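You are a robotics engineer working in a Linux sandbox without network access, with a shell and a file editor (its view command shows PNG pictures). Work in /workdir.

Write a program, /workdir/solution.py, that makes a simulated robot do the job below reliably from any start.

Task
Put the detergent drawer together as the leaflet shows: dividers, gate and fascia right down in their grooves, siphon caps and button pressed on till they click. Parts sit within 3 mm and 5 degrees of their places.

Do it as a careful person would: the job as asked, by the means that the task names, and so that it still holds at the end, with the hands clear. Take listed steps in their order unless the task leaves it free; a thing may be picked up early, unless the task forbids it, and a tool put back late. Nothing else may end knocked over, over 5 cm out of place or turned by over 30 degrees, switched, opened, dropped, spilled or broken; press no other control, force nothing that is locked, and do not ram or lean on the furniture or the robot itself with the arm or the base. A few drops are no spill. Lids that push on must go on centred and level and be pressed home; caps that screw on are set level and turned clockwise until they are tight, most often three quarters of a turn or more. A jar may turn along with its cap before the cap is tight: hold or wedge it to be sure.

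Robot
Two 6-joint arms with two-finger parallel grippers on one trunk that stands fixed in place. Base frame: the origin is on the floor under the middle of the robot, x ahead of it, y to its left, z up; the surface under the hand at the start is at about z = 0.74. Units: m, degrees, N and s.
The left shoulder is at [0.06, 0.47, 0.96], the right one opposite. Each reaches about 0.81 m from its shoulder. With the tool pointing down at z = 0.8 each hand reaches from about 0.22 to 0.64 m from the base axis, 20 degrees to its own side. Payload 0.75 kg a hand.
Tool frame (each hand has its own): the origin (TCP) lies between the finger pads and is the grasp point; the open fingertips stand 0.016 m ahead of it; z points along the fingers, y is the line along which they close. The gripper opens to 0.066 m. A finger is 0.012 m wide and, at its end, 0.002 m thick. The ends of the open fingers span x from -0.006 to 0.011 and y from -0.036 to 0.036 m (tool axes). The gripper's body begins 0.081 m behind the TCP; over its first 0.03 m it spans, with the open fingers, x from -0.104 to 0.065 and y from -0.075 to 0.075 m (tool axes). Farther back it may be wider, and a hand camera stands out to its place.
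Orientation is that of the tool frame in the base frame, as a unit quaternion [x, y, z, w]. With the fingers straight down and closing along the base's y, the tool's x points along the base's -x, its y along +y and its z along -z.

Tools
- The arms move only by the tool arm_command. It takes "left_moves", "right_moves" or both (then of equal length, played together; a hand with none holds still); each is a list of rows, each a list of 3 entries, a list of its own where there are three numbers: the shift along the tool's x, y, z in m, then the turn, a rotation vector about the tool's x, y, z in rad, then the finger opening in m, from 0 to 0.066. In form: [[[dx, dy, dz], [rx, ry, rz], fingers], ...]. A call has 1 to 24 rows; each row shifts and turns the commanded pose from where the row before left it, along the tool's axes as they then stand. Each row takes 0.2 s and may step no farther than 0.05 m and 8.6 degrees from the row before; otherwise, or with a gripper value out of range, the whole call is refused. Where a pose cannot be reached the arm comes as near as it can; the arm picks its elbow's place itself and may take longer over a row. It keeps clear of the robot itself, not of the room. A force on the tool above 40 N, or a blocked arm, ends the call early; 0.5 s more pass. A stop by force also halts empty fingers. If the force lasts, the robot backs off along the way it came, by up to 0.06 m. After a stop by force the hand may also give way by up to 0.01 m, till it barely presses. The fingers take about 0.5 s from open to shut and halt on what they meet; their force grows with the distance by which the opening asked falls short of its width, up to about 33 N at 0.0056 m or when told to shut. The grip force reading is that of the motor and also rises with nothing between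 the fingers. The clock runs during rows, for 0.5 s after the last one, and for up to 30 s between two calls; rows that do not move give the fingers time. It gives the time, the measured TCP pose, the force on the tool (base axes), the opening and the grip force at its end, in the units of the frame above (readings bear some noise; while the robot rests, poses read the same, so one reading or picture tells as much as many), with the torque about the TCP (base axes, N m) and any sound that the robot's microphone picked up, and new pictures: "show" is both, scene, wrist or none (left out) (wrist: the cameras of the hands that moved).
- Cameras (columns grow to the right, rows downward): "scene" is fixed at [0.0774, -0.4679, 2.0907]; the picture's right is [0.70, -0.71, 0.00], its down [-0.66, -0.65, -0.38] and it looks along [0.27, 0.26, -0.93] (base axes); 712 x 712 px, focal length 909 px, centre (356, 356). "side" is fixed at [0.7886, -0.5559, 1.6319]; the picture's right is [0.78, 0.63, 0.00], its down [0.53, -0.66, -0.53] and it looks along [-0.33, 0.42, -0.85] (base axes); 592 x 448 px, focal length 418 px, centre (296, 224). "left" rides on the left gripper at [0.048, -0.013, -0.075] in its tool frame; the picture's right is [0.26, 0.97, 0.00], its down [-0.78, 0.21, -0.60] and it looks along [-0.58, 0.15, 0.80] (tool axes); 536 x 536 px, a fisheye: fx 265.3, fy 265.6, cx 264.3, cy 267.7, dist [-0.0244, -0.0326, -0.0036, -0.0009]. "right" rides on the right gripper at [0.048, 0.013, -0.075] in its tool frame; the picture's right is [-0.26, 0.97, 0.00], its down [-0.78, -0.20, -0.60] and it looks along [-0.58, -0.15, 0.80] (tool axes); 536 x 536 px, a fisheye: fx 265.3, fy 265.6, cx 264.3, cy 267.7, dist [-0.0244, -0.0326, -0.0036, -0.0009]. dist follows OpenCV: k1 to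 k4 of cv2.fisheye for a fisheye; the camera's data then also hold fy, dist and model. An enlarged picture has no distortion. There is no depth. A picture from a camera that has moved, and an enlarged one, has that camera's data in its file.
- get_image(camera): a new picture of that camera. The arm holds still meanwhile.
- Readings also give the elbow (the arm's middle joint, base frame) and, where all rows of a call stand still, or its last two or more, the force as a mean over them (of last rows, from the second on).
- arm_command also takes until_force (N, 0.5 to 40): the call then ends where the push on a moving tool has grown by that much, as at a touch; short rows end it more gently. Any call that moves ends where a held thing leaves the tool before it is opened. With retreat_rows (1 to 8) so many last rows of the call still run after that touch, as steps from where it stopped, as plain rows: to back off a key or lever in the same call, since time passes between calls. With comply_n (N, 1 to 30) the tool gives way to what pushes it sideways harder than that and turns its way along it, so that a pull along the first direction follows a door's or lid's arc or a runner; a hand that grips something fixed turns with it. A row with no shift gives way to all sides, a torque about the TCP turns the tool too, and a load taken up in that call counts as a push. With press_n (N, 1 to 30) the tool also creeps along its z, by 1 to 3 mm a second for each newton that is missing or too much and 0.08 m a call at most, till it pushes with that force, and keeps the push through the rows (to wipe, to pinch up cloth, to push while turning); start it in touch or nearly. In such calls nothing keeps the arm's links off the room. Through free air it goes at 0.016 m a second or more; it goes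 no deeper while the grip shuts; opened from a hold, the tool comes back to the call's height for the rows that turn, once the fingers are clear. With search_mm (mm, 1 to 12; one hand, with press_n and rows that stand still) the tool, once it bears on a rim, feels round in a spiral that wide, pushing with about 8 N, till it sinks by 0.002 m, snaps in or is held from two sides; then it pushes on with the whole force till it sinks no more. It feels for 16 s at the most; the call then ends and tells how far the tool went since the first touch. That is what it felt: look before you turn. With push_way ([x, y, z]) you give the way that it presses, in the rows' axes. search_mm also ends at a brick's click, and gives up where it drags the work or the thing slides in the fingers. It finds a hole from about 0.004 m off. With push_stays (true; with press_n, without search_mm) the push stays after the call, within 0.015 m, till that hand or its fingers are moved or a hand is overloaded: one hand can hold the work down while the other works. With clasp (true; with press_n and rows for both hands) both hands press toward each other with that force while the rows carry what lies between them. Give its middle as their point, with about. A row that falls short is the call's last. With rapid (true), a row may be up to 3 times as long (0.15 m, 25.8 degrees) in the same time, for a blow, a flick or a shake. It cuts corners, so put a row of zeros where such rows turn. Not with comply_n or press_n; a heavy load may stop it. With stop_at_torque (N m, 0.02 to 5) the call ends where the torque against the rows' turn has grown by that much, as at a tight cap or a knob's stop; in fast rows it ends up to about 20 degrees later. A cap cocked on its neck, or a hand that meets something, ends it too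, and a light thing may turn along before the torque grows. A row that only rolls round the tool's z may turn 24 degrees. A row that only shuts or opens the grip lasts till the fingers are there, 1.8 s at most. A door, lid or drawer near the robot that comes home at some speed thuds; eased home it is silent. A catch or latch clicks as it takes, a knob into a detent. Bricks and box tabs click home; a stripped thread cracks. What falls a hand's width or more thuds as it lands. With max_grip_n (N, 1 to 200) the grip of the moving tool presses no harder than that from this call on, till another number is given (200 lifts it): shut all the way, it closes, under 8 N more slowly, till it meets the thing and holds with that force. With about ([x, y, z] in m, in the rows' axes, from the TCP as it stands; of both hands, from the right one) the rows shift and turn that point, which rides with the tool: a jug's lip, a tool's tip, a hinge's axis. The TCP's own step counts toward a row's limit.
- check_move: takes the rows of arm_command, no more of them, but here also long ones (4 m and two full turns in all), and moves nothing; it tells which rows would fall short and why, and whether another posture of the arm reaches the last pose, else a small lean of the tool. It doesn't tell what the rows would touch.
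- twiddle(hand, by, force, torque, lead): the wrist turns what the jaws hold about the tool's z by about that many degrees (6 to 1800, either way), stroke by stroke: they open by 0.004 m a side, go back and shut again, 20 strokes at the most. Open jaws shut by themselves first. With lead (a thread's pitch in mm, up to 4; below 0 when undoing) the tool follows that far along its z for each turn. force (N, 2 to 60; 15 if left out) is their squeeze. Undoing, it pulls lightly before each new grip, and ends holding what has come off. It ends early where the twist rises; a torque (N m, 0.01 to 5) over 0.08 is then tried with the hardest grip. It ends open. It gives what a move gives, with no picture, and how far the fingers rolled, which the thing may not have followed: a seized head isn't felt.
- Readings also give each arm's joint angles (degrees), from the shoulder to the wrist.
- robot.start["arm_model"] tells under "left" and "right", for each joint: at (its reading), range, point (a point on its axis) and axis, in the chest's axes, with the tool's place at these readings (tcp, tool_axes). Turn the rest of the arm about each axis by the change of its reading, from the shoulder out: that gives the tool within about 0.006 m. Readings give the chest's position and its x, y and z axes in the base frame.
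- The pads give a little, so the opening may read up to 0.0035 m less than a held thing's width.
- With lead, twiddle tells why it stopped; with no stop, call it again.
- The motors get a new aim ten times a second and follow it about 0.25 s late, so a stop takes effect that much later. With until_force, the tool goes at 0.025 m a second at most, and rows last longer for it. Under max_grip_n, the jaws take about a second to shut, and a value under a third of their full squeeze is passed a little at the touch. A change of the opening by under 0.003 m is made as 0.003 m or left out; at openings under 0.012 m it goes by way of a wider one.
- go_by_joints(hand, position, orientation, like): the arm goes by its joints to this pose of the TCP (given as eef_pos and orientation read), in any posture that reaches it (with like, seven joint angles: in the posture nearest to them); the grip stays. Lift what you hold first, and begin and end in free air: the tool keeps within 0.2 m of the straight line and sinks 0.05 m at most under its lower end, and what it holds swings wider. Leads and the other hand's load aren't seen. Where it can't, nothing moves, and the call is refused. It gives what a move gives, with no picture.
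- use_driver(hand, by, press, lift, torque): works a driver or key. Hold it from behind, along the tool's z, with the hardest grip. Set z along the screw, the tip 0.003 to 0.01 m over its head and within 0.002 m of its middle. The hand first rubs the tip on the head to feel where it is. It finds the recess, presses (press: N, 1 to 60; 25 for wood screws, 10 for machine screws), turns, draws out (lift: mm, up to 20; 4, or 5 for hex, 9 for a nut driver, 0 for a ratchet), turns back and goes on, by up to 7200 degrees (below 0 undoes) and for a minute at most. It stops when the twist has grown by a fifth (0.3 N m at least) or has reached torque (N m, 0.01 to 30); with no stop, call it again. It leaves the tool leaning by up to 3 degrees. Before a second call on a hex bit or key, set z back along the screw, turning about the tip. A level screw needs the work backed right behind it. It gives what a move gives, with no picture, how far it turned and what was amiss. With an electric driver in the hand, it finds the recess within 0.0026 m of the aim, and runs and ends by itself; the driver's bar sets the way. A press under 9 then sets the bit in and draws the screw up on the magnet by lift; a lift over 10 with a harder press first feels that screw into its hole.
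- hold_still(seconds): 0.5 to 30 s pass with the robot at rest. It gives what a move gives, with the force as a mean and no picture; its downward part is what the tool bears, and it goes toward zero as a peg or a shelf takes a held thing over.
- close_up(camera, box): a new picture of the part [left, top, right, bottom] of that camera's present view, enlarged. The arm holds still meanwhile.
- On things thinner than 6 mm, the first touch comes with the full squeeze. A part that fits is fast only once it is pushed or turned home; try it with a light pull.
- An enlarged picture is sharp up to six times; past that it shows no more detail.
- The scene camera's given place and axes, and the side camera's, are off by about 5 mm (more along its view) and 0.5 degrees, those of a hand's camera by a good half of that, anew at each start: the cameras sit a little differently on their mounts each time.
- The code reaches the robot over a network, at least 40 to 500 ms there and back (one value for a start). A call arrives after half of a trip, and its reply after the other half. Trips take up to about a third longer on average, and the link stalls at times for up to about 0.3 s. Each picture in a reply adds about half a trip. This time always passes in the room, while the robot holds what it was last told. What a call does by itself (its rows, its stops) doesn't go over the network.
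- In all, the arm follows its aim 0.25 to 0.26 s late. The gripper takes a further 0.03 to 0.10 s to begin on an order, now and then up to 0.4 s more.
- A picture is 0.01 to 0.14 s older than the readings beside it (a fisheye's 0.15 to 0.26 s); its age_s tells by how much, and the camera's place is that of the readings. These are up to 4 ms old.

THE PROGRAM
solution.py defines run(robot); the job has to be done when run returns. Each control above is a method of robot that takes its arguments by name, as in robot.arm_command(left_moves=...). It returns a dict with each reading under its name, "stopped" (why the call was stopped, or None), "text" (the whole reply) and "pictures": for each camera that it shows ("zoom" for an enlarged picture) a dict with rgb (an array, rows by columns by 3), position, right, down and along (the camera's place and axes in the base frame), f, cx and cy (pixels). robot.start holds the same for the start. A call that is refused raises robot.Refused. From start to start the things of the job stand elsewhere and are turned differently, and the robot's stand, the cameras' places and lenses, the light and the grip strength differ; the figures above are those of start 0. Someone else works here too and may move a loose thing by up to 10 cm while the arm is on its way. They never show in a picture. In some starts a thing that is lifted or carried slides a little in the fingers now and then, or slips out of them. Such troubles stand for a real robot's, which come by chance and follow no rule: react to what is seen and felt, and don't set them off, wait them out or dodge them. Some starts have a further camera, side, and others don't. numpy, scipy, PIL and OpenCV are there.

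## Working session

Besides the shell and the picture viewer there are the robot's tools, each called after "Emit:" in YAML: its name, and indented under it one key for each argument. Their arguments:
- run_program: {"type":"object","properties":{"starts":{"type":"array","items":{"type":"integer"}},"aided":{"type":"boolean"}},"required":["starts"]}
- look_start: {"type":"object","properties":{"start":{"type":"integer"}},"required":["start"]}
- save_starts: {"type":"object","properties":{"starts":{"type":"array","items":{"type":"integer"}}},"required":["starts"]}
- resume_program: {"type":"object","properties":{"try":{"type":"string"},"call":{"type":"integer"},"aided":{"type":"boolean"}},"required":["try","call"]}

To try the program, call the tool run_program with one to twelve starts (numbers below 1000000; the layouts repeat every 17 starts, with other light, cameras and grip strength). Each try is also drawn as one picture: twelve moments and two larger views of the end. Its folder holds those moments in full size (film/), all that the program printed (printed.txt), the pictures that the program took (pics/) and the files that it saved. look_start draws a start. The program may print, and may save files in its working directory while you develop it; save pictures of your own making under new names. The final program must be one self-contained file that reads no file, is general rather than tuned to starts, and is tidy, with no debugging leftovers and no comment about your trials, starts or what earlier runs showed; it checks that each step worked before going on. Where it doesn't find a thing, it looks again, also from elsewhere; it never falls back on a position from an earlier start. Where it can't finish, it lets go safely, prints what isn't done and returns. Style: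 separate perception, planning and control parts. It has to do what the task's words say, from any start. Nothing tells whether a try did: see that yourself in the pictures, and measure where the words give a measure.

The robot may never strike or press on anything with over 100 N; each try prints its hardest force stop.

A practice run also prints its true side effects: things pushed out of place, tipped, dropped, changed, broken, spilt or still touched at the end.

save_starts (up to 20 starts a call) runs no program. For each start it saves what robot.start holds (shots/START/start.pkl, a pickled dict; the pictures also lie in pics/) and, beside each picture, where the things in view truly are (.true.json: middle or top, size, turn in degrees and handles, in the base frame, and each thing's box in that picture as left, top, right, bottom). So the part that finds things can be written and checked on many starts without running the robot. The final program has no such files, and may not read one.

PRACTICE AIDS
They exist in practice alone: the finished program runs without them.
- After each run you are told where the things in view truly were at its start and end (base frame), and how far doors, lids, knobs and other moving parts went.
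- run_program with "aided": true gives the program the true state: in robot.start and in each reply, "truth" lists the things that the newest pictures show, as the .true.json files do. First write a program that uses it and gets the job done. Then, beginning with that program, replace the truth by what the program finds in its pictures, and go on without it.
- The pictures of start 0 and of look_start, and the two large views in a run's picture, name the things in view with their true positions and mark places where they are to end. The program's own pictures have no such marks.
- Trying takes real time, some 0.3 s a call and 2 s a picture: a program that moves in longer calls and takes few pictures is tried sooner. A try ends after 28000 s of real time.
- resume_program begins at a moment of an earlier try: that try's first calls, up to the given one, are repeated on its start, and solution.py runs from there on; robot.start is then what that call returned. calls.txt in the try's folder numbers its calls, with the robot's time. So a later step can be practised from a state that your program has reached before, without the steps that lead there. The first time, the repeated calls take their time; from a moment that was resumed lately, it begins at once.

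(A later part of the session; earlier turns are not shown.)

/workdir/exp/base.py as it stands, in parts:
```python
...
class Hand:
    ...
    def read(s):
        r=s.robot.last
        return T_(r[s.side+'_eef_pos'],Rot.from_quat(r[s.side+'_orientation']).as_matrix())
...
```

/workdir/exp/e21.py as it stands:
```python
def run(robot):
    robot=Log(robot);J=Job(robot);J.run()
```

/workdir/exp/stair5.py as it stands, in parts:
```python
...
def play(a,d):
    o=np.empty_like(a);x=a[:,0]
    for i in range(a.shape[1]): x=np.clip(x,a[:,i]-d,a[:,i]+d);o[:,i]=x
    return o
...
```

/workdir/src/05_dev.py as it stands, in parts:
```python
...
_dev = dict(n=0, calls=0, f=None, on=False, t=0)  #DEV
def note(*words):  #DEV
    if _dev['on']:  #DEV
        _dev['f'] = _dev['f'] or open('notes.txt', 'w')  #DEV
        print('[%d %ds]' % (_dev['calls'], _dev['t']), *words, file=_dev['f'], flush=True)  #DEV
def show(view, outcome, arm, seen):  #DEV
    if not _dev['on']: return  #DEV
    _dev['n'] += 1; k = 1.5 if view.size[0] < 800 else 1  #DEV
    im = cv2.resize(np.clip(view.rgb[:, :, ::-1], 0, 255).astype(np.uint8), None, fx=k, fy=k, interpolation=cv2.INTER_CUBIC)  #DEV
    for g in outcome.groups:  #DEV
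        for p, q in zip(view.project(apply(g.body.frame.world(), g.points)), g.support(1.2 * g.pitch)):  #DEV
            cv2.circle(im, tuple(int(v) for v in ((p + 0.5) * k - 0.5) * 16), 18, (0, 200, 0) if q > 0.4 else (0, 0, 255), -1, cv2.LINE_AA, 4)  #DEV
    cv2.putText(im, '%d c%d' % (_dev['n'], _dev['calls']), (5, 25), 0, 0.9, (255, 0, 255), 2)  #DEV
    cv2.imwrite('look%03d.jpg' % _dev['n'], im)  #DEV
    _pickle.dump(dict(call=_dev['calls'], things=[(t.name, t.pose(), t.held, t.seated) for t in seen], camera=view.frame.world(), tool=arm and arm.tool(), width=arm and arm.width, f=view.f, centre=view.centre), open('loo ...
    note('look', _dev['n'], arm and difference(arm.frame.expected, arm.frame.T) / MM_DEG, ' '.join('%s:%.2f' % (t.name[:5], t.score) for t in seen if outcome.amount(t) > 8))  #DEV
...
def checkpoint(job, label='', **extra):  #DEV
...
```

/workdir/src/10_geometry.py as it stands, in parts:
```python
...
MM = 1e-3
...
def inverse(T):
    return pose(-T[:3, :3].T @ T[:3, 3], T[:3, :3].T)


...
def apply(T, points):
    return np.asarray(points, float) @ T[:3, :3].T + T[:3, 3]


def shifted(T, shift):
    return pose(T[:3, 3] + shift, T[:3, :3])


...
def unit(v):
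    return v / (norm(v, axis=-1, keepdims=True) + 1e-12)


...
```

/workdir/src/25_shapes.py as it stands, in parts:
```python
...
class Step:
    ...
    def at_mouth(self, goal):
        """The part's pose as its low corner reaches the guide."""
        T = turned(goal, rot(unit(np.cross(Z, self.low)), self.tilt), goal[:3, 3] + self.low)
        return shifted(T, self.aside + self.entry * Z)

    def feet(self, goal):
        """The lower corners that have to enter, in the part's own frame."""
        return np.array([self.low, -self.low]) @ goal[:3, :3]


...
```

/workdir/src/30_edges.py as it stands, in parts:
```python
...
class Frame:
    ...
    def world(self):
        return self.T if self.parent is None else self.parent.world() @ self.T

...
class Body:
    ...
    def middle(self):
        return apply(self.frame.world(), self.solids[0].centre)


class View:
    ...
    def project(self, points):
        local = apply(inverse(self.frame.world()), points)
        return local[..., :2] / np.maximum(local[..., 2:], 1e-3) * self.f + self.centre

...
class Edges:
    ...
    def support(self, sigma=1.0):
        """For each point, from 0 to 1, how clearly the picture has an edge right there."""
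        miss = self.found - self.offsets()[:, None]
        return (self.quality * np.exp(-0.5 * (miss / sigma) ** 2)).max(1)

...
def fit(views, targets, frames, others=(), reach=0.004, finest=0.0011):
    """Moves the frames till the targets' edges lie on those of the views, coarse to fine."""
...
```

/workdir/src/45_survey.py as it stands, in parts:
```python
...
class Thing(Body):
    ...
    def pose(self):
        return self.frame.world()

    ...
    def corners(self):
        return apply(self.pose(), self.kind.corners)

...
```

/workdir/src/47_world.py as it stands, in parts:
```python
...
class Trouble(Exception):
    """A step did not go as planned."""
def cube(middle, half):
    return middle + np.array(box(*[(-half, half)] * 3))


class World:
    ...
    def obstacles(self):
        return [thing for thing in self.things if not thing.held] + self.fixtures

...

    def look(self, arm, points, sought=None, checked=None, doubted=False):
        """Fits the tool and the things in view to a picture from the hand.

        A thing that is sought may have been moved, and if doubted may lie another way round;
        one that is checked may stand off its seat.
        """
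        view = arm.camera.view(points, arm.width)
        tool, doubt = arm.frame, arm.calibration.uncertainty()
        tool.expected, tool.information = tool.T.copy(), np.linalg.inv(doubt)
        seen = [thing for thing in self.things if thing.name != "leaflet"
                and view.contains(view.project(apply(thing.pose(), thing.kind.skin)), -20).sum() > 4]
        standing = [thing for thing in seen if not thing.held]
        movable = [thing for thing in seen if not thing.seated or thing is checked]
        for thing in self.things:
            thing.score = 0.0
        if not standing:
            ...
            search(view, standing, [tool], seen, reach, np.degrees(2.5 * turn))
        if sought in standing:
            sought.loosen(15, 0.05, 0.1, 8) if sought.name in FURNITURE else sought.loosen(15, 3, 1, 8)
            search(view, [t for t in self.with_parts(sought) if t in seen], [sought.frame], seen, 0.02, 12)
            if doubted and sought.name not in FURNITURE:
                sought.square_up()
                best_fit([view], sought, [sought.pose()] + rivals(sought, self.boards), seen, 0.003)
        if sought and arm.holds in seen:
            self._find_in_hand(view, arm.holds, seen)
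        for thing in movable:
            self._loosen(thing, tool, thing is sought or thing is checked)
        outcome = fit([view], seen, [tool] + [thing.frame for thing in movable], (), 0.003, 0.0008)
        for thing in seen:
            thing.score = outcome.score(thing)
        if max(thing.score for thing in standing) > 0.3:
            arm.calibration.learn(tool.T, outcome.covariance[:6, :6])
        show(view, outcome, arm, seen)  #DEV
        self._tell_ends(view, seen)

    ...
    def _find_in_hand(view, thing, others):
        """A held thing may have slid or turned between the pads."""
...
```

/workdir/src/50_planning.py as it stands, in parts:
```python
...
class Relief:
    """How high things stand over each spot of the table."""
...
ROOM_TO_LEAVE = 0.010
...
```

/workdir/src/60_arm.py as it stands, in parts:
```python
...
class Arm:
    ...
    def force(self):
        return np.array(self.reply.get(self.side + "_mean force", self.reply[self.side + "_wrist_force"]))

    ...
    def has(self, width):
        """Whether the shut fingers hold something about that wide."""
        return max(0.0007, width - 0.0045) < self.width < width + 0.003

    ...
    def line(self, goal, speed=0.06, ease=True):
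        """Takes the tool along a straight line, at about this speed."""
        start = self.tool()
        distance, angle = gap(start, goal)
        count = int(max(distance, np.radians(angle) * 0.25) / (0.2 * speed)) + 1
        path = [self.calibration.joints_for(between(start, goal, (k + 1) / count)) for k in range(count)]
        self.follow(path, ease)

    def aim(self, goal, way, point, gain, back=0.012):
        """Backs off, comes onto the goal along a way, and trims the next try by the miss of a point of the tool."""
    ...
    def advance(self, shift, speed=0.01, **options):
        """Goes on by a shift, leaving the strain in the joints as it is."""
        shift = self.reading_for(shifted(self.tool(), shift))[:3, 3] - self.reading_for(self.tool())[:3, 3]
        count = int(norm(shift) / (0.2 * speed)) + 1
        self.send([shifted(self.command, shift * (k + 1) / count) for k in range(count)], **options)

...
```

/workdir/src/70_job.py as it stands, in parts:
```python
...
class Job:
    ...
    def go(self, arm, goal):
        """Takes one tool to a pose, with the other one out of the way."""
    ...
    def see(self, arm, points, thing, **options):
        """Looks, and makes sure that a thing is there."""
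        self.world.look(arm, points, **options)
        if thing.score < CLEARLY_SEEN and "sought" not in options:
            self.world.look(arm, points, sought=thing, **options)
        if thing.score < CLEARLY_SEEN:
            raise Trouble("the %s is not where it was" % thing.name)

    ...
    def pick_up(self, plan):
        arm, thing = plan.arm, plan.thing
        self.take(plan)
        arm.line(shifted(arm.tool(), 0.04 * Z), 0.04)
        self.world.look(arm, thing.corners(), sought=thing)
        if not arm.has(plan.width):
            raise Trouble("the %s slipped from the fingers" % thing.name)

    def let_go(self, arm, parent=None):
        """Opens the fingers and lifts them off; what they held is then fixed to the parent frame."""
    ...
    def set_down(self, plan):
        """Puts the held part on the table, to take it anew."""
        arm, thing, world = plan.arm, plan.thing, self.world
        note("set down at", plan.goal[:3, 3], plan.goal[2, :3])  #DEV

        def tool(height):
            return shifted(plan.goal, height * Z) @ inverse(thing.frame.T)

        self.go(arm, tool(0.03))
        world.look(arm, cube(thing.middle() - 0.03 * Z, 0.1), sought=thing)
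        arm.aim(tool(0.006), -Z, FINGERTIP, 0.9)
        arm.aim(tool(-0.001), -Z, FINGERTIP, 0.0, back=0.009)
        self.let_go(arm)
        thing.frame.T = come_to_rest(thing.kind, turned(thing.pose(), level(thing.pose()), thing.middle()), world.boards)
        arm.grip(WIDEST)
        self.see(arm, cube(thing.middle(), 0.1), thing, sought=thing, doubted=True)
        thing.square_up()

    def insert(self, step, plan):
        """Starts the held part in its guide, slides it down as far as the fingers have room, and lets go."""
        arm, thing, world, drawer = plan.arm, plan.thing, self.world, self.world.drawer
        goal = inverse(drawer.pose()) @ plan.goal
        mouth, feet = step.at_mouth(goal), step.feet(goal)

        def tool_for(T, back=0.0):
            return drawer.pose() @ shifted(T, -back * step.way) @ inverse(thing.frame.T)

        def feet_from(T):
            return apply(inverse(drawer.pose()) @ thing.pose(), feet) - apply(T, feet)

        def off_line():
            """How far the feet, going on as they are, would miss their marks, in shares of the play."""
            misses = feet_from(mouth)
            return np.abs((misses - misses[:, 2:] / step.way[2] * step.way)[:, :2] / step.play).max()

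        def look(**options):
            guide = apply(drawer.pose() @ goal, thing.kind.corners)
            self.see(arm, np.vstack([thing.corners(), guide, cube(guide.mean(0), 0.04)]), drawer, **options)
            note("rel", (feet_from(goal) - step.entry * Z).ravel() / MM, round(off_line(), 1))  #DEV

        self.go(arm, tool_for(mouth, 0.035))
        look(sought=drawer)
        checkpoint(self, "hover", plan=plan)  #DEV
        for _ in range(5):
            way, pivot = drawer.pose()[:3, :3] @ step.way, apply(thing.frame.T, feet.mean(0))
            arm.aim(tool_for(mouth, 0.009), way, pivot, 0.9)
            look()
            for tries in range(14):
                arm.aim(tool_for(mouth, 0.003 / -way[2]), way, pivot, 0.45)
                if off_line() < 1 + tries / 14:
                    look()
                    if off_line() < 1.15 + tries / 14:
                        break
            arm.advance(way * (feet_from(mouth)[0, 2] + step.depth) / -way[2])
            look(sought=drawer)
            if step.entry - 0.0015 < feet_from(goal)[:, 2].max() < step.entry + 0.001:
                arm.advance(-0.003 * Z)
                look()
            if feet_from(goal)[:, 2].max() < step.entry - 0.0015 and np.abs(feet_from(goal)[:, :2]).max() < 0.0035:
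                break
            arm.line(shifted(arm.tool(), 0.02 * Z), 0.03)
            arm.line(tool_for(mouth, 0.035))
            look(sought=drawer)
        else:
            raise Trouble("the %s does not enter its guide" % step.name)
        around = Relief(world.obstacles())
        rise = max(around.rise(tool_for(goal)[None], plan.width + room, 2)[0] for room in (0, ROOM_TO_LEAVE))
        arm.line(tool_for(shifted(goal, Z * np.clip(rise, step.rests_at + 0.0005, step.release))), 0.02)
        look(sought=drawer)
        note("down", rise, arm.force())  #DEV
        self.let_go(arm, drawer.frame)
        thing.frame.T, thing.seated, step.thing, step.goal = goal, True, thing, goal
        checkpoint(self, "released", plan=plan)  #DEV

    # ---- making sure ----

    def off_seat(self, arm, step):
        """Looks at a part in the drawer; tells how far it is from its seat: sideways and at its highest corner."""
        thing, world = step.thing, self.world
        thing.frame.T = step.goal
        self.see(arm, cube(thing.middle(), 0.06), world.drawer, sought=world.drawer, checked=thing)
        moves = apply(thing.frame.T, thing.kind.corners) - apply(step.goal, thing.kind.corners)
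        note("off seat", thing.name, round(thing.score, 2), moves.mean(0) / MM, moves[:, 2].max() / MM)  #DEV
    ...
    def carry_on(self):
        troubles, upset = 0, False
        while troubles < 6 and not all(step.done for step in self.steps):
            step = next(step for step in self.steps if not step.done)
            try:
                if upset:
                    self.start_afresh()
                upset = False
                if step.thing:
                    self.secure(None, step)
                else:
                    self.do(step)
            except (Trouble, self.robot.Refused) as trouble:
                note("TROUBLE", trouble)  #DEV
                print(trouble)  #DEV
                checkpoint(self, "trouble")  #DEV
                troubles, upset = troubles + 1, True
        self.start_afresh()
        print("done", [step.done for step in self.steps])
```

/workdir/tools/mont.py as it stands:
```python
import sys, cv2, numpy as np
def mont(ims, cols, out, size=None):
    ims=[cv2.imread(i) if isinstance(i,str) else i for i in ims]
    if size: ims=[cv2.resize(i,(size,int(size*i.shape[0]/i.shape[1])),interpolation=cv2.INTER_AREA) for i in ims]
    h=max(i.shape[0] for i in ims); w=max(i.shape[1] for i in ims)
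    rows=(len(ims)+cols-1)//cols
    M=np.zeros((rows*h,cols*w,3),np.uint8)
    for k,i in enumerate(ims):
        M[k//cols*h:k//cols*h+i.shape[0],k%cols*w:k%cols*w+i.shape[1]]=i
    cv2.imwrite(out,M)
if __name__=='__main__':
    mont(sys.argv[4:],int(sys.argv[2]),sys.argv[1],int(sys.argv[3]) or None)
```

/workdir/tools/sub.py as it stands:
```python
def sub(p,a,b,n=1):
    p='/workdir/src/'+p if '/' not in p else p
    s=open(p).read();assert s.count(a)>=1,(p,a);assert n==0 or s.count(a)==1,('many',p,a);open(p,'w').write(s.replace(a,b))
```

```bash
cd /workdir && grep -v "  aim\|find" runs/029_start8/notes.txt | cut -c1-200 | head -120
```

```text
[352 742s] next button -3.3 -3.3 best -2.7
[356 752s] look 106 [ 0.47 -1.17  1.29 -0.34 -0.16 -0.  ] sipho:0.79 butto:0.40
[356 752s] take button right -4.17 lean 40.0 [-7.42  0.   29.22] 0.022 0.013000000000000001
[359 757s] look 107 [-0.71  1.54 -1.07  0.13  0.62  0.27] sipho:0.88 butto:0.57
[361 760s] look 108 [-0.03  0.23  0.11  0.2   0.    0.02] sipho:0.90 butto:0.52
[363 764s] gripped [0.36 0.84 1.02] 0.0208
[365 767s]   in hand [0. 0. 0. 0. 0. 0.]
[365 767s] look 109 [-0.15 -0.06 -0.06  0.   -0.02  0.02] sipho:0.89 butto:0.48
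[368 776s]   in hand [ 1.99  0.11  3.14 -0.06  1.08  0.47]
[368 776s] look 110 [ 0.63  0.69 -1.48  0.13  0.08 -0.35] drawe:0.52 divid:0.42 cover:0.10 gate:0.55 butto:0.34 long :0.07 fasci:0.43
[368 776s] rel [ 6.05 -2.59 32.06  6.05 -2.59 32.06] 8.6
[368 776s] checkpoint hover
[370 780s] look 111 [ 0.08 -0.1  -0.14  0.1  -0.12 -0.06] drawe:0.47 divid:0.23 cover:0.10 butto:0.26 fasci:0.61
[370 780s] rel [0.25 0.91 8.83 0.25 0.91 8.83] 1.3
[372 783s] look 112 [ 0.38  0.05  0.28 -0.09 -0.01  0.08] drawe:0.46 cover:0.12 butto:0.25 fasci:0.71
[372 783s] rel [-0.52 -0.33  2.22 -0.52 -0.33  2.22] 0.7
[374 786s]   in hand [0. 0. 0. 0. 0. 0.]
[374 786s] look 113 [-0.06  0.09 -0.03  0.01  0.1  -0.1 ] drawe:0.46 cover:0.13 butto:0.23 fasci:0.75
[374 786s] rel [-2.48  1.15  0.76 -2.48  1.15  0.76] 3.5
[376 789s] look 114 [ 0.19  0.3  -0.33  0.03 -0.01  0.06] drawe:0.47 cover:0.12 butto:0.20 fasci:0.71
[376 789s] rel [-2.51  1.21  0.61 -2.51  1.21  0.61] 3.6
[379 794s]   in hand [0. 0. 0. 0. 0. 0.]
[379 794s] look 115 [-0.08  0.34 -0.67  0.12  0.11 -0.06] drawe:0.49 divid:0.35 cover:0.10 gate:0.70 butto:0.28 long :0.11 fasci:0.35
[379 794s] rel [ 1.68  0.73 33.82  1.68  0.73 33.82] 2.4
[381 798s] look 116 [ 0.17 -0.36  0.47  0.01 -0.06 -0.04] drawe:0.52 divid:0.18 cover:0.10 butto:0.27 fasci:0.64
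[381 798s] rel [0.12 2.67 9.23 0.12 2.67 9.23] 3.8
[383 802s] look 117 [ 0.06  0.01 -0.07 -0.03  0.03  0.03] drawe:0.49 cover:0.13 butto:0.23 fasci:0.58
[383 802s] rel [-0.17 -0.09  2.94 -0.17 -0.09  2.94] 0.2
[385 804s]   in hand [0. 0. 0. 0. 0. 0.]
[385 804s] look 118 [-0.03  0.07 -0.03 -0.05 -0.02  0.01] drawe:0.47 cover:0.13 butto:0.21 fasci:0.71
[385 804s] rel [-2.15  0.7   0.63 -2.15  0.7   0.63] 3.1
[387 807s] look 119 [ 0.19  0.26 -0.19  0.01 -0.11  0.09] drawe:0.44 cover:0.13 butto:0.18 fasci:0.69
[387 807s] rel [-2.23  0.67  0.54 -2.23  0.67  0.54] 3.2
[390 812s]   in hand [0. 0. 0. 0. 0. 0.]
[390 812s] look 120 [-0.27  0.39 -0.66  0.13  0.03 -0.27] drawe:0.49 divid:0.38 cover:0.11 gate:0.62 butto:0.28 long :0.12 fasci:0.37
[390 812s] rel [ 1.38  0.6  33.88  1.38  0.6  33.88] 2.0
[392 816s] look 121 [ 0.25 -0.12  0.38 -0.06 -0.07 -0.03] drawe:0.50 divid:0.24 cover:0.11 butto:0.27 fasci:0.63
[392 816s] rel [0.68 0.13 8.17 0.68 0.13 8.17] 1.0
[394 820s] look 122 [-0.24 -0.19 -0.03  0.06  0.03  0.12] drawe:0.47 cover:0.12 butto:0.24 fasci:0.68
[394 820s] rel [-0.41 -0.1   2.91 -0.41 -0.1   2.91] 0.6
[396 822s]   in hand [0. 0. 0. 0. 0. 0.]
[396 822s] look 123 [ 0.18  0.07  0.16 -0.06  0.07  0.04] drawe:0.46 cover:0.12 butto:0.25 fasci:0.67
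[396 822s] rel [-2.47  0.53  0.66 -2.47  0.53  0.66] 3.5
[398 824s] look 124 [ 0.13  0.26 -0.48  0.04 -0.1  -0.01] drawe:0.49 cover:0.13 butto:0.22 fasci:0.70
[398 824s] rel [-2.6   0.59  0.59 -2.6   0.59  0.59] 3.7
[401 830s]   in hand [0. 0. 0. 0. 0. 0.]
[401 830s] look 125 [-0.48  0.45 -0.57  0.09  0.2  -0.34] drawe:0.48 divid:0.38 cover:0.09 gate:0.64 butto:0.26 long :0.10 fasci:0.27
[401 830s] rel [ 0.61  0.01 33.45  0.61  0.01 33.45] 0.9
[403 834s] look 126 [ 0.01 -0.21  0.12 -0.03 -0.01  0.15] drawe:0.48 divid:0.23 cover:0.10 butto:0.26 fasci:0.62
[403 834s] rel [-0.49 -1.36  9.46 -0.49 -1.36  9.46] 1.9
[408 844s] look 127 [ 0.1  -0.11  0.15  0.01  0.01  0.03] drawe:0.48 cover:0.12 butto:0.29 fasci:0.72
[408 844s] rel [-0.54  0.48  1.66 -0.54  0.48  1.66] 0.8
[410 847s]   in hand [0. 0. 0. 0. 0. 0.]
[410 847s] look 128 [ 0.03  0.12  0.02 -0.08 -0.08 -0.05] drawe:0.42 cover:0.12 butto:0.18 fasci:0.69
[410 847s] rel [-2.08  1.21  0.59 -2.08  1.21  0.59] 3.0
[412 849s] look 129 [ 0.24  0.12 -0.2   0.06  0.07  0.06] drawe:0.46 cover:0.13 butto:0.22 fasci:0.71
[412 849s] rel [-1.87  1.23  0.56 -1.87  1.23  0.56] 2.7
[415 855s]   in hand [0. 0. 0. 0. 0. 0.]
[415 855s] look 130 [-0.5   0.34 -0.7   0.21  0.12 -0.32] drawe:0.47 divid:0.38 cover:0.10 gate:0.63 butto:0.29 long :0.09 fasci:0.37
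[415 855s] rel [ 1.28 -0.16 33.42  1.28 -0.16 33.42] 1.8
[417 859s] look 131 [ 0.21 -0.2   0.44 -0.06 -0.06  0.02] drawe:0.51 divid:0.23 cover:0.10 butto:0.31 fasci:0.70
[417 859s] rel [0.67 0.56 8.7  0.67 0.56 8.7 ] 1.0
[419 862s] look 132 [ 0.03 -0.13  0.05 -0.    0.07  0.12] drawe:0.48 cover:0.12 gate:0.28 butto:0.27 fasci:0.68
[419 862s] rel [-0.34  0.15  3.16 -0.34  0.15  3.16] 0.5
[421 865s]   in hand [0. 0. 0. 0. 0. 0.]
[421 865s] look 133 [-0.04  0.06 -0.02 -0.09 -0.02  0.08] drawe:0.48 cover:0.12 butto:0.24 fasci:0.73
[421 865s] rel [-1.62  1.25  0.56 -1.62  1.25  0.56] 2.3
[423 867s] look 134 [ 0.24  0.13 -0.26  0.03  0.    0.01] drawe:0.47 cover:0.12 butto:0.22 fasci:0.72
[423 867s] rel [-1.57  1.23  0.52 -1.57  1.23  0.52] 2.2
[426 873s]   in hand [0. 0. 0. 0. 0. 0.]
[426 873s] look 135 [-0.32  0.34 -0.32  0.13  0.02 -0.3 ] drawe:0.52 divid:0.30 cover:0.09 gate:0.68 butto:0.26 long :0.15 fasci:0.33
[426 873s] rel [-0.51 -1.04 34.33 -0.51 -1.04 34.33] 1.5
[426 873s] TROUBLE the button does not enter its guide
[426 873s] checkpoint trouble
[435 883s] survey [('drawer', np.float64(0.35)), ('cover', np.float64(0.09)), ('gate', np.float64(0.68)), ('cap', 0.0), ('cap', 0.0), ('long divider', np.float64(0.15)), ('short divider', 0.0), ('shor
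[435 883s] next button -1.7 -1.7 best -1.6
[437 899s]   in hand [ 2.78  0.01  2.24 -0.23  1.73  0.07]
[437 899s] look 136 [-0.72  0.3  -0.62  0.2  -0.13 -0.09] drawe:0.52 cover:0.08 gate:0.64 long :0.09 divid:0.36 butto:0.29 fasci:0.12
[437 899s] rel [ 0.12  1.98 31.6   0.12  1.98 31.6 ] 2.8
[437 899s] checkpoint hover
[439 903s] look 137 [ 0.29 -0.03  0.25 -0.02  0.01  0.07] drawe:0.53 cover:0.10 divid:0.19 butto:0.29 fasci:0.71
[439 903s] rel [0.08 3.36 9.64 0.08 3.36 9.64] 4.8
[442 909s] look 138 [-0.31  0.02  0.02 -0.09 -0.06  0.21] drawe:0.48 cover:0.12 butto:0.28 fasci:0.67
[442 909s] rel [-0.08  0.48  1.51 -0.08  0.48  1.51] 0.7
[444 911s]   in hand [0. 0. 0. 0. 0. 0.]
[444 911s] look 139 [ 0.09 -0.03  0.11  0.09  0.04  0.14] drawe:0.48 cover:0.12 gate:0.34 butto:0.22 fasci:0.72
[444 911s] rel [-1.79  1.16  0.61 -1.79  1.16  0.61] 2.6
[446 914s] look 140 [-1.43  0.21 -2.15  0.2   0.45 -0.29] drawe:0.35 cover:0.31 butto:0.26 fasci:0.74
[446 914s] rel [-0.2   1.7   2.64 -0.2   1.7   2.64] 2.4
[449 919s]   in hand [0. 0. 0. 0. 0. 0.]
[449 919s] look 141 [ 0.03  0.47  0.32 -0.04 -0.2  -0.16] drawe:0.47 cover:0.10 gate:0.67 long :0.10 divid:0.36 butto:0.25 fasci:0.22
[449 919s] rel [ 0.83  0.92 31.93  0.83  0.92 31.93] 1.3
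[451 923s] look 142 [ 0.39 -0.16  0.72 -0.14  0.08  0.24] drawe:0.41 cover:0.14 divid:0.09 butto:0.20 fasci:0.66
[451 923s] rel [-0.23 -0.95  7.07 -0.23 -0.95  7.07] 1.4
[459 940s] look 143 [-0.21 -0.04 -0.33 -0.1  -0.06  0.05] drawe:0.47 cover:0.12 divid:0.03 butto:0.28 fasci:0.72
[459 940s] rel [-0.45  0.41  3.55 -0.45  0.41  3.55] 0.6
[461 943s]   in hand [0. 0. 0. 0. 0. 0.]
[461 943s] look 144 [ 0.04  0.08  0.03 -0.11 -0.12  0.08] drawe:0.50 cover:0.12 butto:0.24 fasci:0.71
[461 943s] rel [-2.64  1.37  0.56 -2.64  1.37  0.56] 3.8
[463 945s] look 145 [-1.48  0.26 -2.19  0.23  0.62 -0.22] drawe:0.34 cover:0.35 butto:0.21 fasci:0.71
[463 945s] rel [-0.65  1.79  2.95 -0.65  1.79  2.95] 2.6
[466 951s]   in hand [0. 0. 0. 0. 0. 0.]
[466 951s] look 146 [ 0.34  0.24  0.23  0.09 -0.14 -0.21] drawe:0.50 cover:0.09 gate:0.66 long :0.12 divid:0.33 butto:0.23 fasci:0.28
[466 951s] rel [-0.45 -0.75 32.19 -0.45 -0.75 32.19] 1.1
[468 954s] look 147 [-0.03 -0.31  0.38  0.06 -0.23  0.03] drawe:0.52 cover:0.10 gate:0.37 divid:0.17 butto:0.26 fasci:0.67
[468 954s] rel [-0.27  0.03  9.72 -0.27  0.03  9.72] 0.4
[471 960s] look 148 [ 0.14  0.06  0.16 -0.22 -0.06  0.17] drawe:0.49 cover:0.13 butto:0.27 fasci:0.72
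[471 960s] rel [-0.74 -0.63  2.03 -0.74 -0.63  2.03] 1.1
[473 962s]   in hand [0. 0. 0. 0. 0. 0.]
[473 962s] look 149 [ 0.07 -0.04  0.07 -0.02  0.06  0.13] drawe:0.49 cover:0.13 butto:0.27 fasci:0.66
[473 962s] rel [-1.41 -0.19  0.45 -1.41 -0.19  0.45] 2.0
[475 965s] look 150 [-1.53  0.1  -2.07  0.18  0.66 -0.16] drawe:0.34 cover:0.35 butto:0.28 fasci:0.61
[475 965s] rel [0.6  0.47 2.74 0.6  0.47 2.74] 0.9
[478 970s]   in hand [0. 0. 0. 0. 0. 0.]
[478 970s] look 151 [ 0.42  0.39  0.09  0.1  -0.24 -0.26] drawe:0.49 cover:0.09 gate:0.70 long :0.12 divid:0.37 butto:0.24 fasci:0.31
[478 970s] rel [-1.54  0.87 34.08 -1.54  0.87 34.08] 2.2
[480 974s] look 152 [ 0.68 -0.17  0.72 -0.03 -0.01  0.2 ] drawe:0.49 cover:0.10 divid:0.15 butto:0.29 fasci:0.65
[480 974s] rel [-0.04 -0.4   8.24 -0.04 -0.4   8.24] 0.6
[483 979s] look 153 [-0.37 -0.06 -0.29 -0.11 -0.15  0.08] drawe:0.49 cover:0.12 gate:0.27 divid:0.02 butto:0.28 fasci:0.60
[483 979s] rel [-0.12  0.44  2.3  -0.12  0.44  2.3 ] 0.6
```

```bash
cd /workdir && rm -f view/a.png; python3 tools/mont.py view/a.png 3 620 runs/029_start8/look{108,109,110,112,113,140}.jpg
```

```text
(no output)
```

View /workdir/view/a.png

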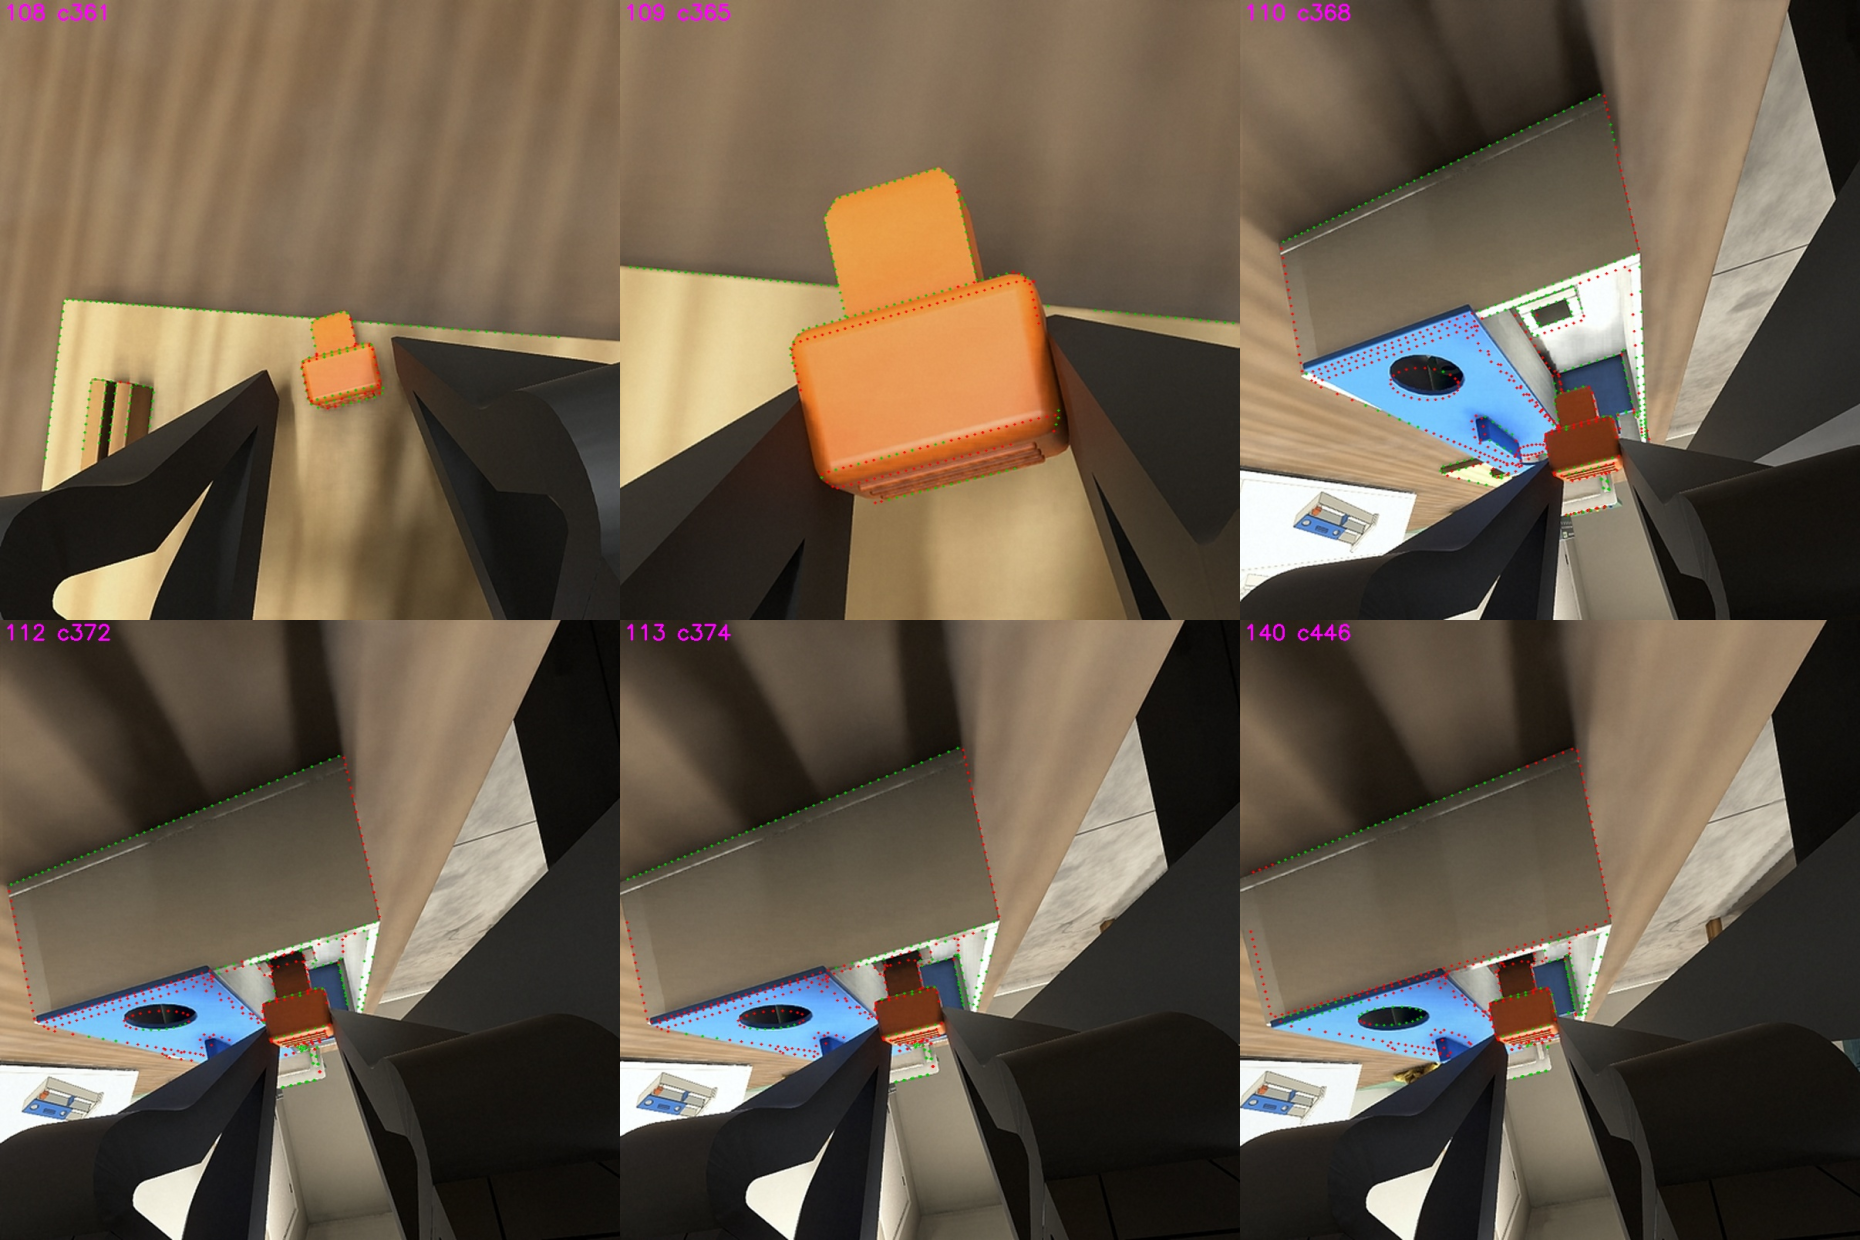

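```bash
cd /workdir && python3 - <<'E'
import sys;sys.path.insert(0,'tools')
from sub import sub
sub('47_world.py','''def look(self, arm, points, sought=None, checked=None, doubted=False):
        """Fits the tool and the things in view to a picture from the hand.
''','''def look(self, arm, points, detail=None, sought=None, checked=None, doubted=False):
        """Fits the tool and the things in view to the hand's pictures of some points, and of a detail.
''')
sub('47_world.py','''        view = arm.camera.view(points, arm.width)
''','''        views = [arm.camera.view(region, arm.width) for region in (points, detail) if region is not None]
        view = views[0]
''')
sub('47_world.py','''self._find_in_hand(view, arm.holds, seen)''','''self._find_in_hand(views[-1], arm.holds, seen)''')
sub('47_world.py','''        outcome = fit([view], seen, [tool]''','''        outcome = fit(views, seen, [tool]''')
sub('47_world.py','''        show(view, outcome, arm, seen)  #DEV''','''        show(views, outcome, arm, seen)  #DEV''')
sub('05_dev.py','''def show(view, outcome, arm, seen):  #DEV
    if not _dev['on']: return  #DEV
    _dev['n'] += 1; k = 1.5 if view.size[0] < 800 else 1  #DEV
    im = cv2.resize(np.clip(view.rgb[:, :, ::-1], 0, 255).astype(np.uint8), None, fx=k, fy=k, interpolation=cv2.INTER_CUBIC)  #DEV
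    for g in outcome.groups:  #DEV
        for p, q in zip(view.project(apply(g.body.frame.world(), g.points)), g.support(1.2 * g.pitch)):  #DEV
            cv2.circle(im, tuple(int(v) for v in ((p + 0.5) * k - 0.5) * 16), 18, (0, 200, 0) if q > 0.4 else (0, 0, 255), -1, cv2.LINE_AA, 4)  #DEV
    cv2.putText(im, '%d c%d' % (_dev['n'], _dev['calls']), (5, 25), 0, 0.9, (255, 0, 255), 2)  #DEV
    cv2.imwrite('look%03d.jpg' % _dev['n'], im)  #DEV
''','''def show(views, outcome, arm, seen):  #DEV
    if not _dev['on']: return  #DEV
    _dev['n'] += 1  #DEV
    for view, tag in zip(views, ('', 'd', 'e')):  #DEV
        k = 1.5 if view.size[0] < 800 else 1  #DEV
        im = cv2.resize(np.clip(view.rgb[:, :, ::-1], 0, 255).astype(np.uint8), None, fx=k, fy=k, interpolation=cv2.INTER_CUBIC)  #DEV
        for g in outcome.groups:  #DEV
            for p, q in zip(view.project(apply(g.body.frame.world(), g.points)), g.support(1.2 * g.pitch)) if g.view is view else ():  #DEV
                cv2.circle(im, tuple(int(v) for v in ((p + 0.5) * k - 0.5) * 16), 18, (0, 200, 0) if q > 0.4 else (0, 0, 255), -1, cv2.LINE_AA, 4)  #DEV
        cv2.putText(im, '%d c%d' % (_dev['n'], _dev['calls']), (5, 25), 0, 0.9, (255, 0, 255), 2)  #DEV
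        cv2.imwrite('look%03d%s.jpg' % (_dev['n'], tag), im)  #DEV
''')
s=open('src/70_job.py').read()
a=s.index('    def insert(self');b=s.index('    # ---- making sure')
s=s[:a]+'''    def insert(self, step, plan):
        """Starts the held part in its guide, slides it down as far as the fingers have room, and lets go."""
        arm, thing, drawer = plan.arm, plan.thing, self.world.drawer
        entry = Entry(step, plan, drawer)

        def look(**options):
            self.see(arm, entry.region(), drawer, detail=entry.detail(), **options)
            note("rel", (entry.feet_from(entry.goal) - step.entry * Z).ravel() / MM, round(entry.off_line(), 1))  #DEV
            if not arm.has(arm.held_width):
                raise Trouble("the %s slipped from the fingers" % thing.name)

        self.go(arm, entry.tool_before(0.035))
        checkpoint(self, "hover", plan=plan)  #DEV
        for hedge in (0, 2.5, -2.5, 0, 5, -5):
            look(sought=drawer)
            entry.hedge(hedge)
            self.line_up(arm, entry, look)
            arm.advance(entry.way() * (entry.feet_from(entry.mouth)[0, 2] + step.depth) / -step.way[2])
            look(sought=drawer)
            if -0.001 < entry.depth() < 0.0015:
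                arm.advance(-0.003 * Z)
                look()
            if entry.depth() > 0.0015 and entry.in_guide():
                break
            arm.line(shifted(arm.tool(), 0.02 * Z), 0.03)
            arm.line(entry.tool_before(0.035))
        else:
            raise Trouble("the %s does not enter its guide" % step.name)
        around = Relief(self.world.obstacles())
        rise = max(around.rise(entry.tool_for(entry.goal)[None], plan.width + room, 2)[0] for room in (0, ROOM_TO_LEAVE))
        rise = np.clip(rise, step.rests_at + 0.0005, step.release)
        if step.clicks:
            arm.advance(Z * min(rise + entry.depth() - step.entry, 0))
        else:
            arm.line(entry.tool_for(shifted(entry.goal, rise * Z)), 0.02)
        look(sought=drawer)  #DEV
        note("down", rise, arm.force())  #DEV
        self.let_go(arm, drawer.frame)
        thing.frame.T, thing.seated, step.thing, step.goal = entry.goal, True, thing, entry.goal
        checkpoint(self, "released", plan=plan)  #DEV

    @staticmethod
    def line_up(arm, entry, look):
        """Comes at the guide anew till the part stands just before it, and in line with it."""
        pivot = apply(entry.thing.frame.T, entry.feet.mean(0))
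        arm.aim(entry.tool_before(0.009), entry.way(), pivot, 0.9)
        look()
        for tries in range(14):
            arm.aim(entry.tool_before(0.003 / -entry.step.way[2]), entry.way(), pivot, 0.45)
            if entry.off_line() < 1 + tries / 14:
                look()
                if entry.off_line() < 1.15 + tries / 14:
                    return

'''+s[b:]
open('src/70_job.py','w').write(s)
open('src/55_stations.py','a').write('''

class Entry:
    """A held part's way into its guide; poses and shifts of the part are in the drawer's frame."""

    def __init__(self, step, plan, drawer):
        self.step, self.arm, self.thing, self.drawer = step, plan.arm, plan.thing, drawer
        self.goal = inverse(drawer.pose()) @ plan.goal
        self.mouth, self.feet = step.at_mouth(self.goal), step.feet(self.goal)

    def hedge(self, plays):
        """Moves the aim along the camera's line of sight, where pictures tell least, by so many times the play."""
        eye = (inverse(self.drawer.pose()) @ self.arm.camera.frame.world())[:3, 3]
        mouth = self.step.at_mouth(self.goal)
        self.mouth = shifted(mouth, np.r_[unit(eye[:2] - mouth[:2, 3]) * self.step.play * plays, 0])

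    def way(self):
        return self.drawer.pose()[:3, :3] @ self.step.way

    def tool_for(self, T):
        return self.drawer.pose() @ T @ inverse(self.thing.frame.T)

    def tool_before(self, distance):
        return self.tool_for(shifted(self.mouth, -distance * self.step.way))

    def feet_from(self, T):
        return apply(inverse(self.drawer.pose()) @ self.thing.pose(), self.feet) - apply(T, self.feet)

    def off_line(self):
        """How far the feet, going on as they are, would miss their marks, in shares of the play."""
        misses, way = self.feet_from(self.mouth), self.step.way
        return np.abs((misses - misses[:, 2:] / way[2] * way)[:, :2] / self.step.play).max()

    def depth(self):
        return self.step.entry - self.feet_from(self.goal)[:, 2].max()

    def in_guide(self):
        return np.abs(self.feet_from(self.goal)[:, :2]).max() < (0.007 if self.step.clicks else 0.0035)

    def region(self):
        guide = apply(self.drawer.pose() @ self.goal, self.thing.kind.corners)
        return np.vstack([self.thing.corners(), guide, cube(guide.mean(0), 0.04)])

    def detail(self):
        """What to enlarge besides, for a small part."""
        if self.step.clicks:
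            return np.vstack([self.thing.corners(), cube(apply(self.drawer.pose() @ self.mouth, np.zeros(3)), 0.006)])
''')
sub('70_job.py','''        self.world.look(arm, thing.corners(), sought=thing)
        if not arm.has''','''        self.world.look(arm, cube(thing.middle(), 0.06), thing.corners(), sought=thing)
        if not arm.has''')
sub('70_job.py','''        world.look(arm, cube(thing.middle() - 0.03 * Z, 0.1), sought=thing)''','''        world.look(arm, cube(thing.middle() - 0.03 * Z, 0.1), thing.corners(), sought=thing)''')
sub('70_job.py','while troubles < 6 and','while troubles < 5 and')
E
tools/mk.sh exp/e21.py
```

```text
(no output)
```

Emit:
run_program:
  starts: [8,17,18,19]

```text
start 8: the program ran to its end; ended at 1548 s after 911 calls; force stops 0; side effects: dd siphon0 is still touched; picture: runs/030_start8/film.png
truly, at the start (base frame, m): detergent drawer middle [0.449, -0.004, 0.764], turned -99.0 degrees; long divider middle [0.477, -0.29, 0.771], turned -88.0 degrees; short divider middle [0.42, 0.249, 0.771], turned -89.0 degrees; short divider middle [0.421, 0.184, 0.771], turned -89.0 degrees; liquid gate middle [0.31, 0.215, 0.776], turned -89.0 degrees; softener cover middle [0.393, -0.221, 0.759], turned 90.0 degrees; drawer fascia middle [0.369, 0.316, 0.784], turned -89.0 degrees; siphon cap middle [0.295, -0.18, 0.757], turned -47.0 degrees; siphon cap middle [0.296, -0.282, 0.757], turned 143.0 degrees; release button middle [0.404, -0.403, 0.757], turned -68.0 degrees; divider board middle [0.37, 0.254, 0.75], turned -89.0 degrees; drawer leaflet middle [0.679, 0.007, 0.873], turned -92.0 degrees; yellow t-shirt middle [0.625, 0.514, 0.775], its own corners (two of the hem, then the upper outer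 ends) [[0.63, 0.594, 0.742], [0.648, 0.518, 0.741], [0.527, 0.497, 0.741], [0.698, 0.574, 0.743]], the middle of its top edge [0.572, 0.422, 0.742], 17% lying open; siphon board middle [0.392, -0.293, 0.751], turned -88.0 degrees
truly, at the end (base frame, m): detergent drawer middle [0.369, 0.034, 0.764], turned -166.0 degrees; long divider middle [0.369, 0.034, 0.766], turned -166.0 degrees; short divider middle [0.411, 0.015, 0.766], turned 14.0 degrees; short divider middle [0.339, -0.003, 0.766], turned -165.0 degrees; liquid gate middle [0.372, 0.064, 0.771], turned 14.0 degrees; softener cover middle [0.393, -0.221, 0.759], turned 90.0 degrees; drawer fascia middle [0.369, 0.316, 0.784], turned -89.0 degrees; siphon cap middle [0.059, -0.22, 1.056], turned 120.0 degrees; siphon cap middle [0.297, -0.281, 0.757], turned 60.0 degrees; release button middle [0.404, -0.403, 0.757], turned -69.0 degrees
the cap does not enter its guide
the cap does not enter its guide
the cap does not enter its guide
the cap does not enter its guide
the cap does not enter its guide
done [True, True, True, True, False, False, False, False, False]

start 17: the program ran to its end; ended at 1055 s after 545 calls; force stops 0; side effects: none; picture: runs/030_start17/film.png
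truly, at the start (base frame, m): detergent drawer middle [0.49, -0.169, 0.764], turned 8.0 degrees; long divider middle [0.589, -0.429, 0.771], turned -89.0 degrees; short divider middle [0.52, 0.149, 0.771], turned -93.0 degrees; short divider middle [0.517, 0.084, 0.771], turned -93.0 degrees; liquid gate middle [0.408, 0.121, 0.776], turned -93.0 degrees; softener cover middle [0.509, -0.43, 0.759], turned -89.0 degrees; drawer fascia middle [0.473, 0.219, 0.784], turned -93.0 degrees; siphon cap middle [0.454, -0.34, 0.757], turned 35.0 degrees; siphon cap middle [0.428, -0.386, 0.757], turned -33.0 degrees; release button middle [0.367, -0.494, 0.748], turned -157.0 degrees; divider board middle [0.47, 0.156, 0.75], turned -93.0 degrees; siphon board middle [0.504, -0.43, 0.751], turned -89.0 degrees
truly, at the end (base frame, m): detergent drawer middle [0.445, -0.11, 0.764], turned -96.0 degrees; long divider middle [0.445, -0.109, 0.766], turned -96.0 degrees; short divider middle [0.477, -0.076, 0.766], turned 84.0 degrees; short divider middle [0.469, -0.15, 0.766], turned 84.0 degrees; liquid gate middle [0.418, -0.097, 0.771], turned -95.0 degrees; softener cover middle [0.469, -0.149, 0.792], turned 85.0 degrees; drawer fascia middle [0.457, 0.019, 0.775], turned 84.0 degrees; siphon cap middle [0.465, -0.187, 0.766], turned 6.0 degrees; siphon cap middle [0.473, -0.113, 0.766], turned -20.0 degrees; release button middle [0.407, -0.205, 0.785], turned -96.0 degrees
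the right arm was stopped: stopped in row 18 (right hand): the held thing left the tool; the commanded pose is now the measured one
done [True, True, True, True, True, True, True, True, True]

start 18: the program ran to its end; ended at 962 s after 619 calls; force stops 0; side effects: dd cross0 is still touched; picture: runs/030_start18/film.png
truly, at the start (base frame, m): detergent drawer middle [0.469, -0.045, 0.764], turned 58.0 degrees; long divider middle [0.574, -0.352, 0.771], turned -99.0 degrees; short divider middle [0.55, 0.217, 0.771], turned -88.0 degrees; short divider middle [0.553, 0.152, 0.771], turned -88.0 degrees; liquid gate middle [0.442, 0.18, 0.776], turned -88.0 degrees; softener cover middle [0.495, -0.339, 0.759], turned -99.0 degrees; drawer fascia middle [0.498, 0.283, 0.784], turned -88.0 degrees; siphon cap middle [0.372, -0.262, 0.754], turned 176.0 degrees; siphon cap middle [0.386, -0.297, 0.757], turned 26.0 degrees; release button middle [0.355, -0.371, 0.754], turned -66.0 degrees; divider board middle [0.5, 0.22, 0.75], turned -88.0 degrees
truly, at the end (base frame, m): detergent drawer middle [0.44, 0.019, 0.764], turned 157.0 degrees; long divider middle [0.443, 0.026, 0.766], turned 152.0 degrees; short divider middle [0.053, 0.216, 1.055], turned 178.0 degrees; short divider middle [0.461, -0.021, 0.766], turned -23.0 degrees; liquid gate middle [0.442, 0.18, 0.776], turned -88.0 degrees; softener cover middle [0.495, -0.339, 0.759], turned -99.0 degrees; drawer fascia middle [0.498, 0.283, 0.784], turned -88.0 degrees; siphon cap middle [0.372, -0.264, 0.754], turned -160.0 degrees; siphon cap middle [0.386, -0.297, 0.757], turned 26.0 degrees; release button middle [0.355, -0.371, 0.754], turned -66.0 degrees
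the long divider does not enter its guide
the short divider does not enter its guide
the short divider does not enter its guide
the short divider does not enter its guide
the short divider does not enter its guide
done [True, True, False, False, False, False, False, False, False]

start 19: the program ran to its end; ended at 1208 s after 599 calls; force stops 0; side effects: none; picture: runs/030_start19/film.png
truly, at the start (base frame, m): detergent drawer middle [0.501, -0.12, 0.764], turned -17.0 degrees; long divider middle [0.59, -0.431, 0.771], turned -93.0 degrees; short divider middle [0.519, 0.165, 0.771], turned -95.0 degrees; short divider middle [0.513, 0.1, 0.771], turned -95.0 degrees; liquid gate middle [0.406, 0.142, 0.776], turned -95.0 degrees; softener cover middle [0.528, -0.368, 0.759], turned -92.0 degrees; drawer fascia middle [0.511, 0.263, 0.784], turned -96.0 degrees; siphon cap middle [0.389, -0.355, 0.757], turned -49.0 degrees; siphon cap middle [0.303, -0.442, 0.748], turned 12.0 degrees; release button middle [0.401, -0.491, 0.757], turned -175.0 degrees; divider board middle [0.47, 0.175, 0.75], turned -95.0 degrees; siphon board middle [0.505, -0.428, 0.751], turned -93.0 degrees; drawer leaflet middle [0.771, -0.013, 0.873], turned -91.0 degrees
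truly, at the end (base frame, m): detergent drawer middle [0.398, -0.095, 0.764], turned -109.0 degrees; long divider middle [0.399, -0.095, 0.766], turned -109.0 degrees; short divider middle [0.413, -0.14, 0.766], turned 71.0 degrees; short divider middle [0.437, -0.07, 0.766], turned 71.0 degrees; liquid gate middle [0.375, -0.076, 0.771], turned 71.0 degrees; softener cover middle [0.413, -0.14, 0.792], turned 71.0 degrees; drawer fascia middle [0.437, 0.017, 0.775], turned -109.0 degrees; siphon cap middle [0.425, -0.105, 0.766], turned -55.0 degrees; siphon cap middle [0.4, -0.175, 0.766], turned 55.0 degrees; release button middle [0.34, -0.179, 0.785], turned 71.0 degrees
the long divider does not enter its guide
done [True, True, True, True, True, True, True, True, True]
```

```bash
cd /workdir; ls runs | tail -4
```

```text
030_start17
030_start18
030_start19
030_start8
```

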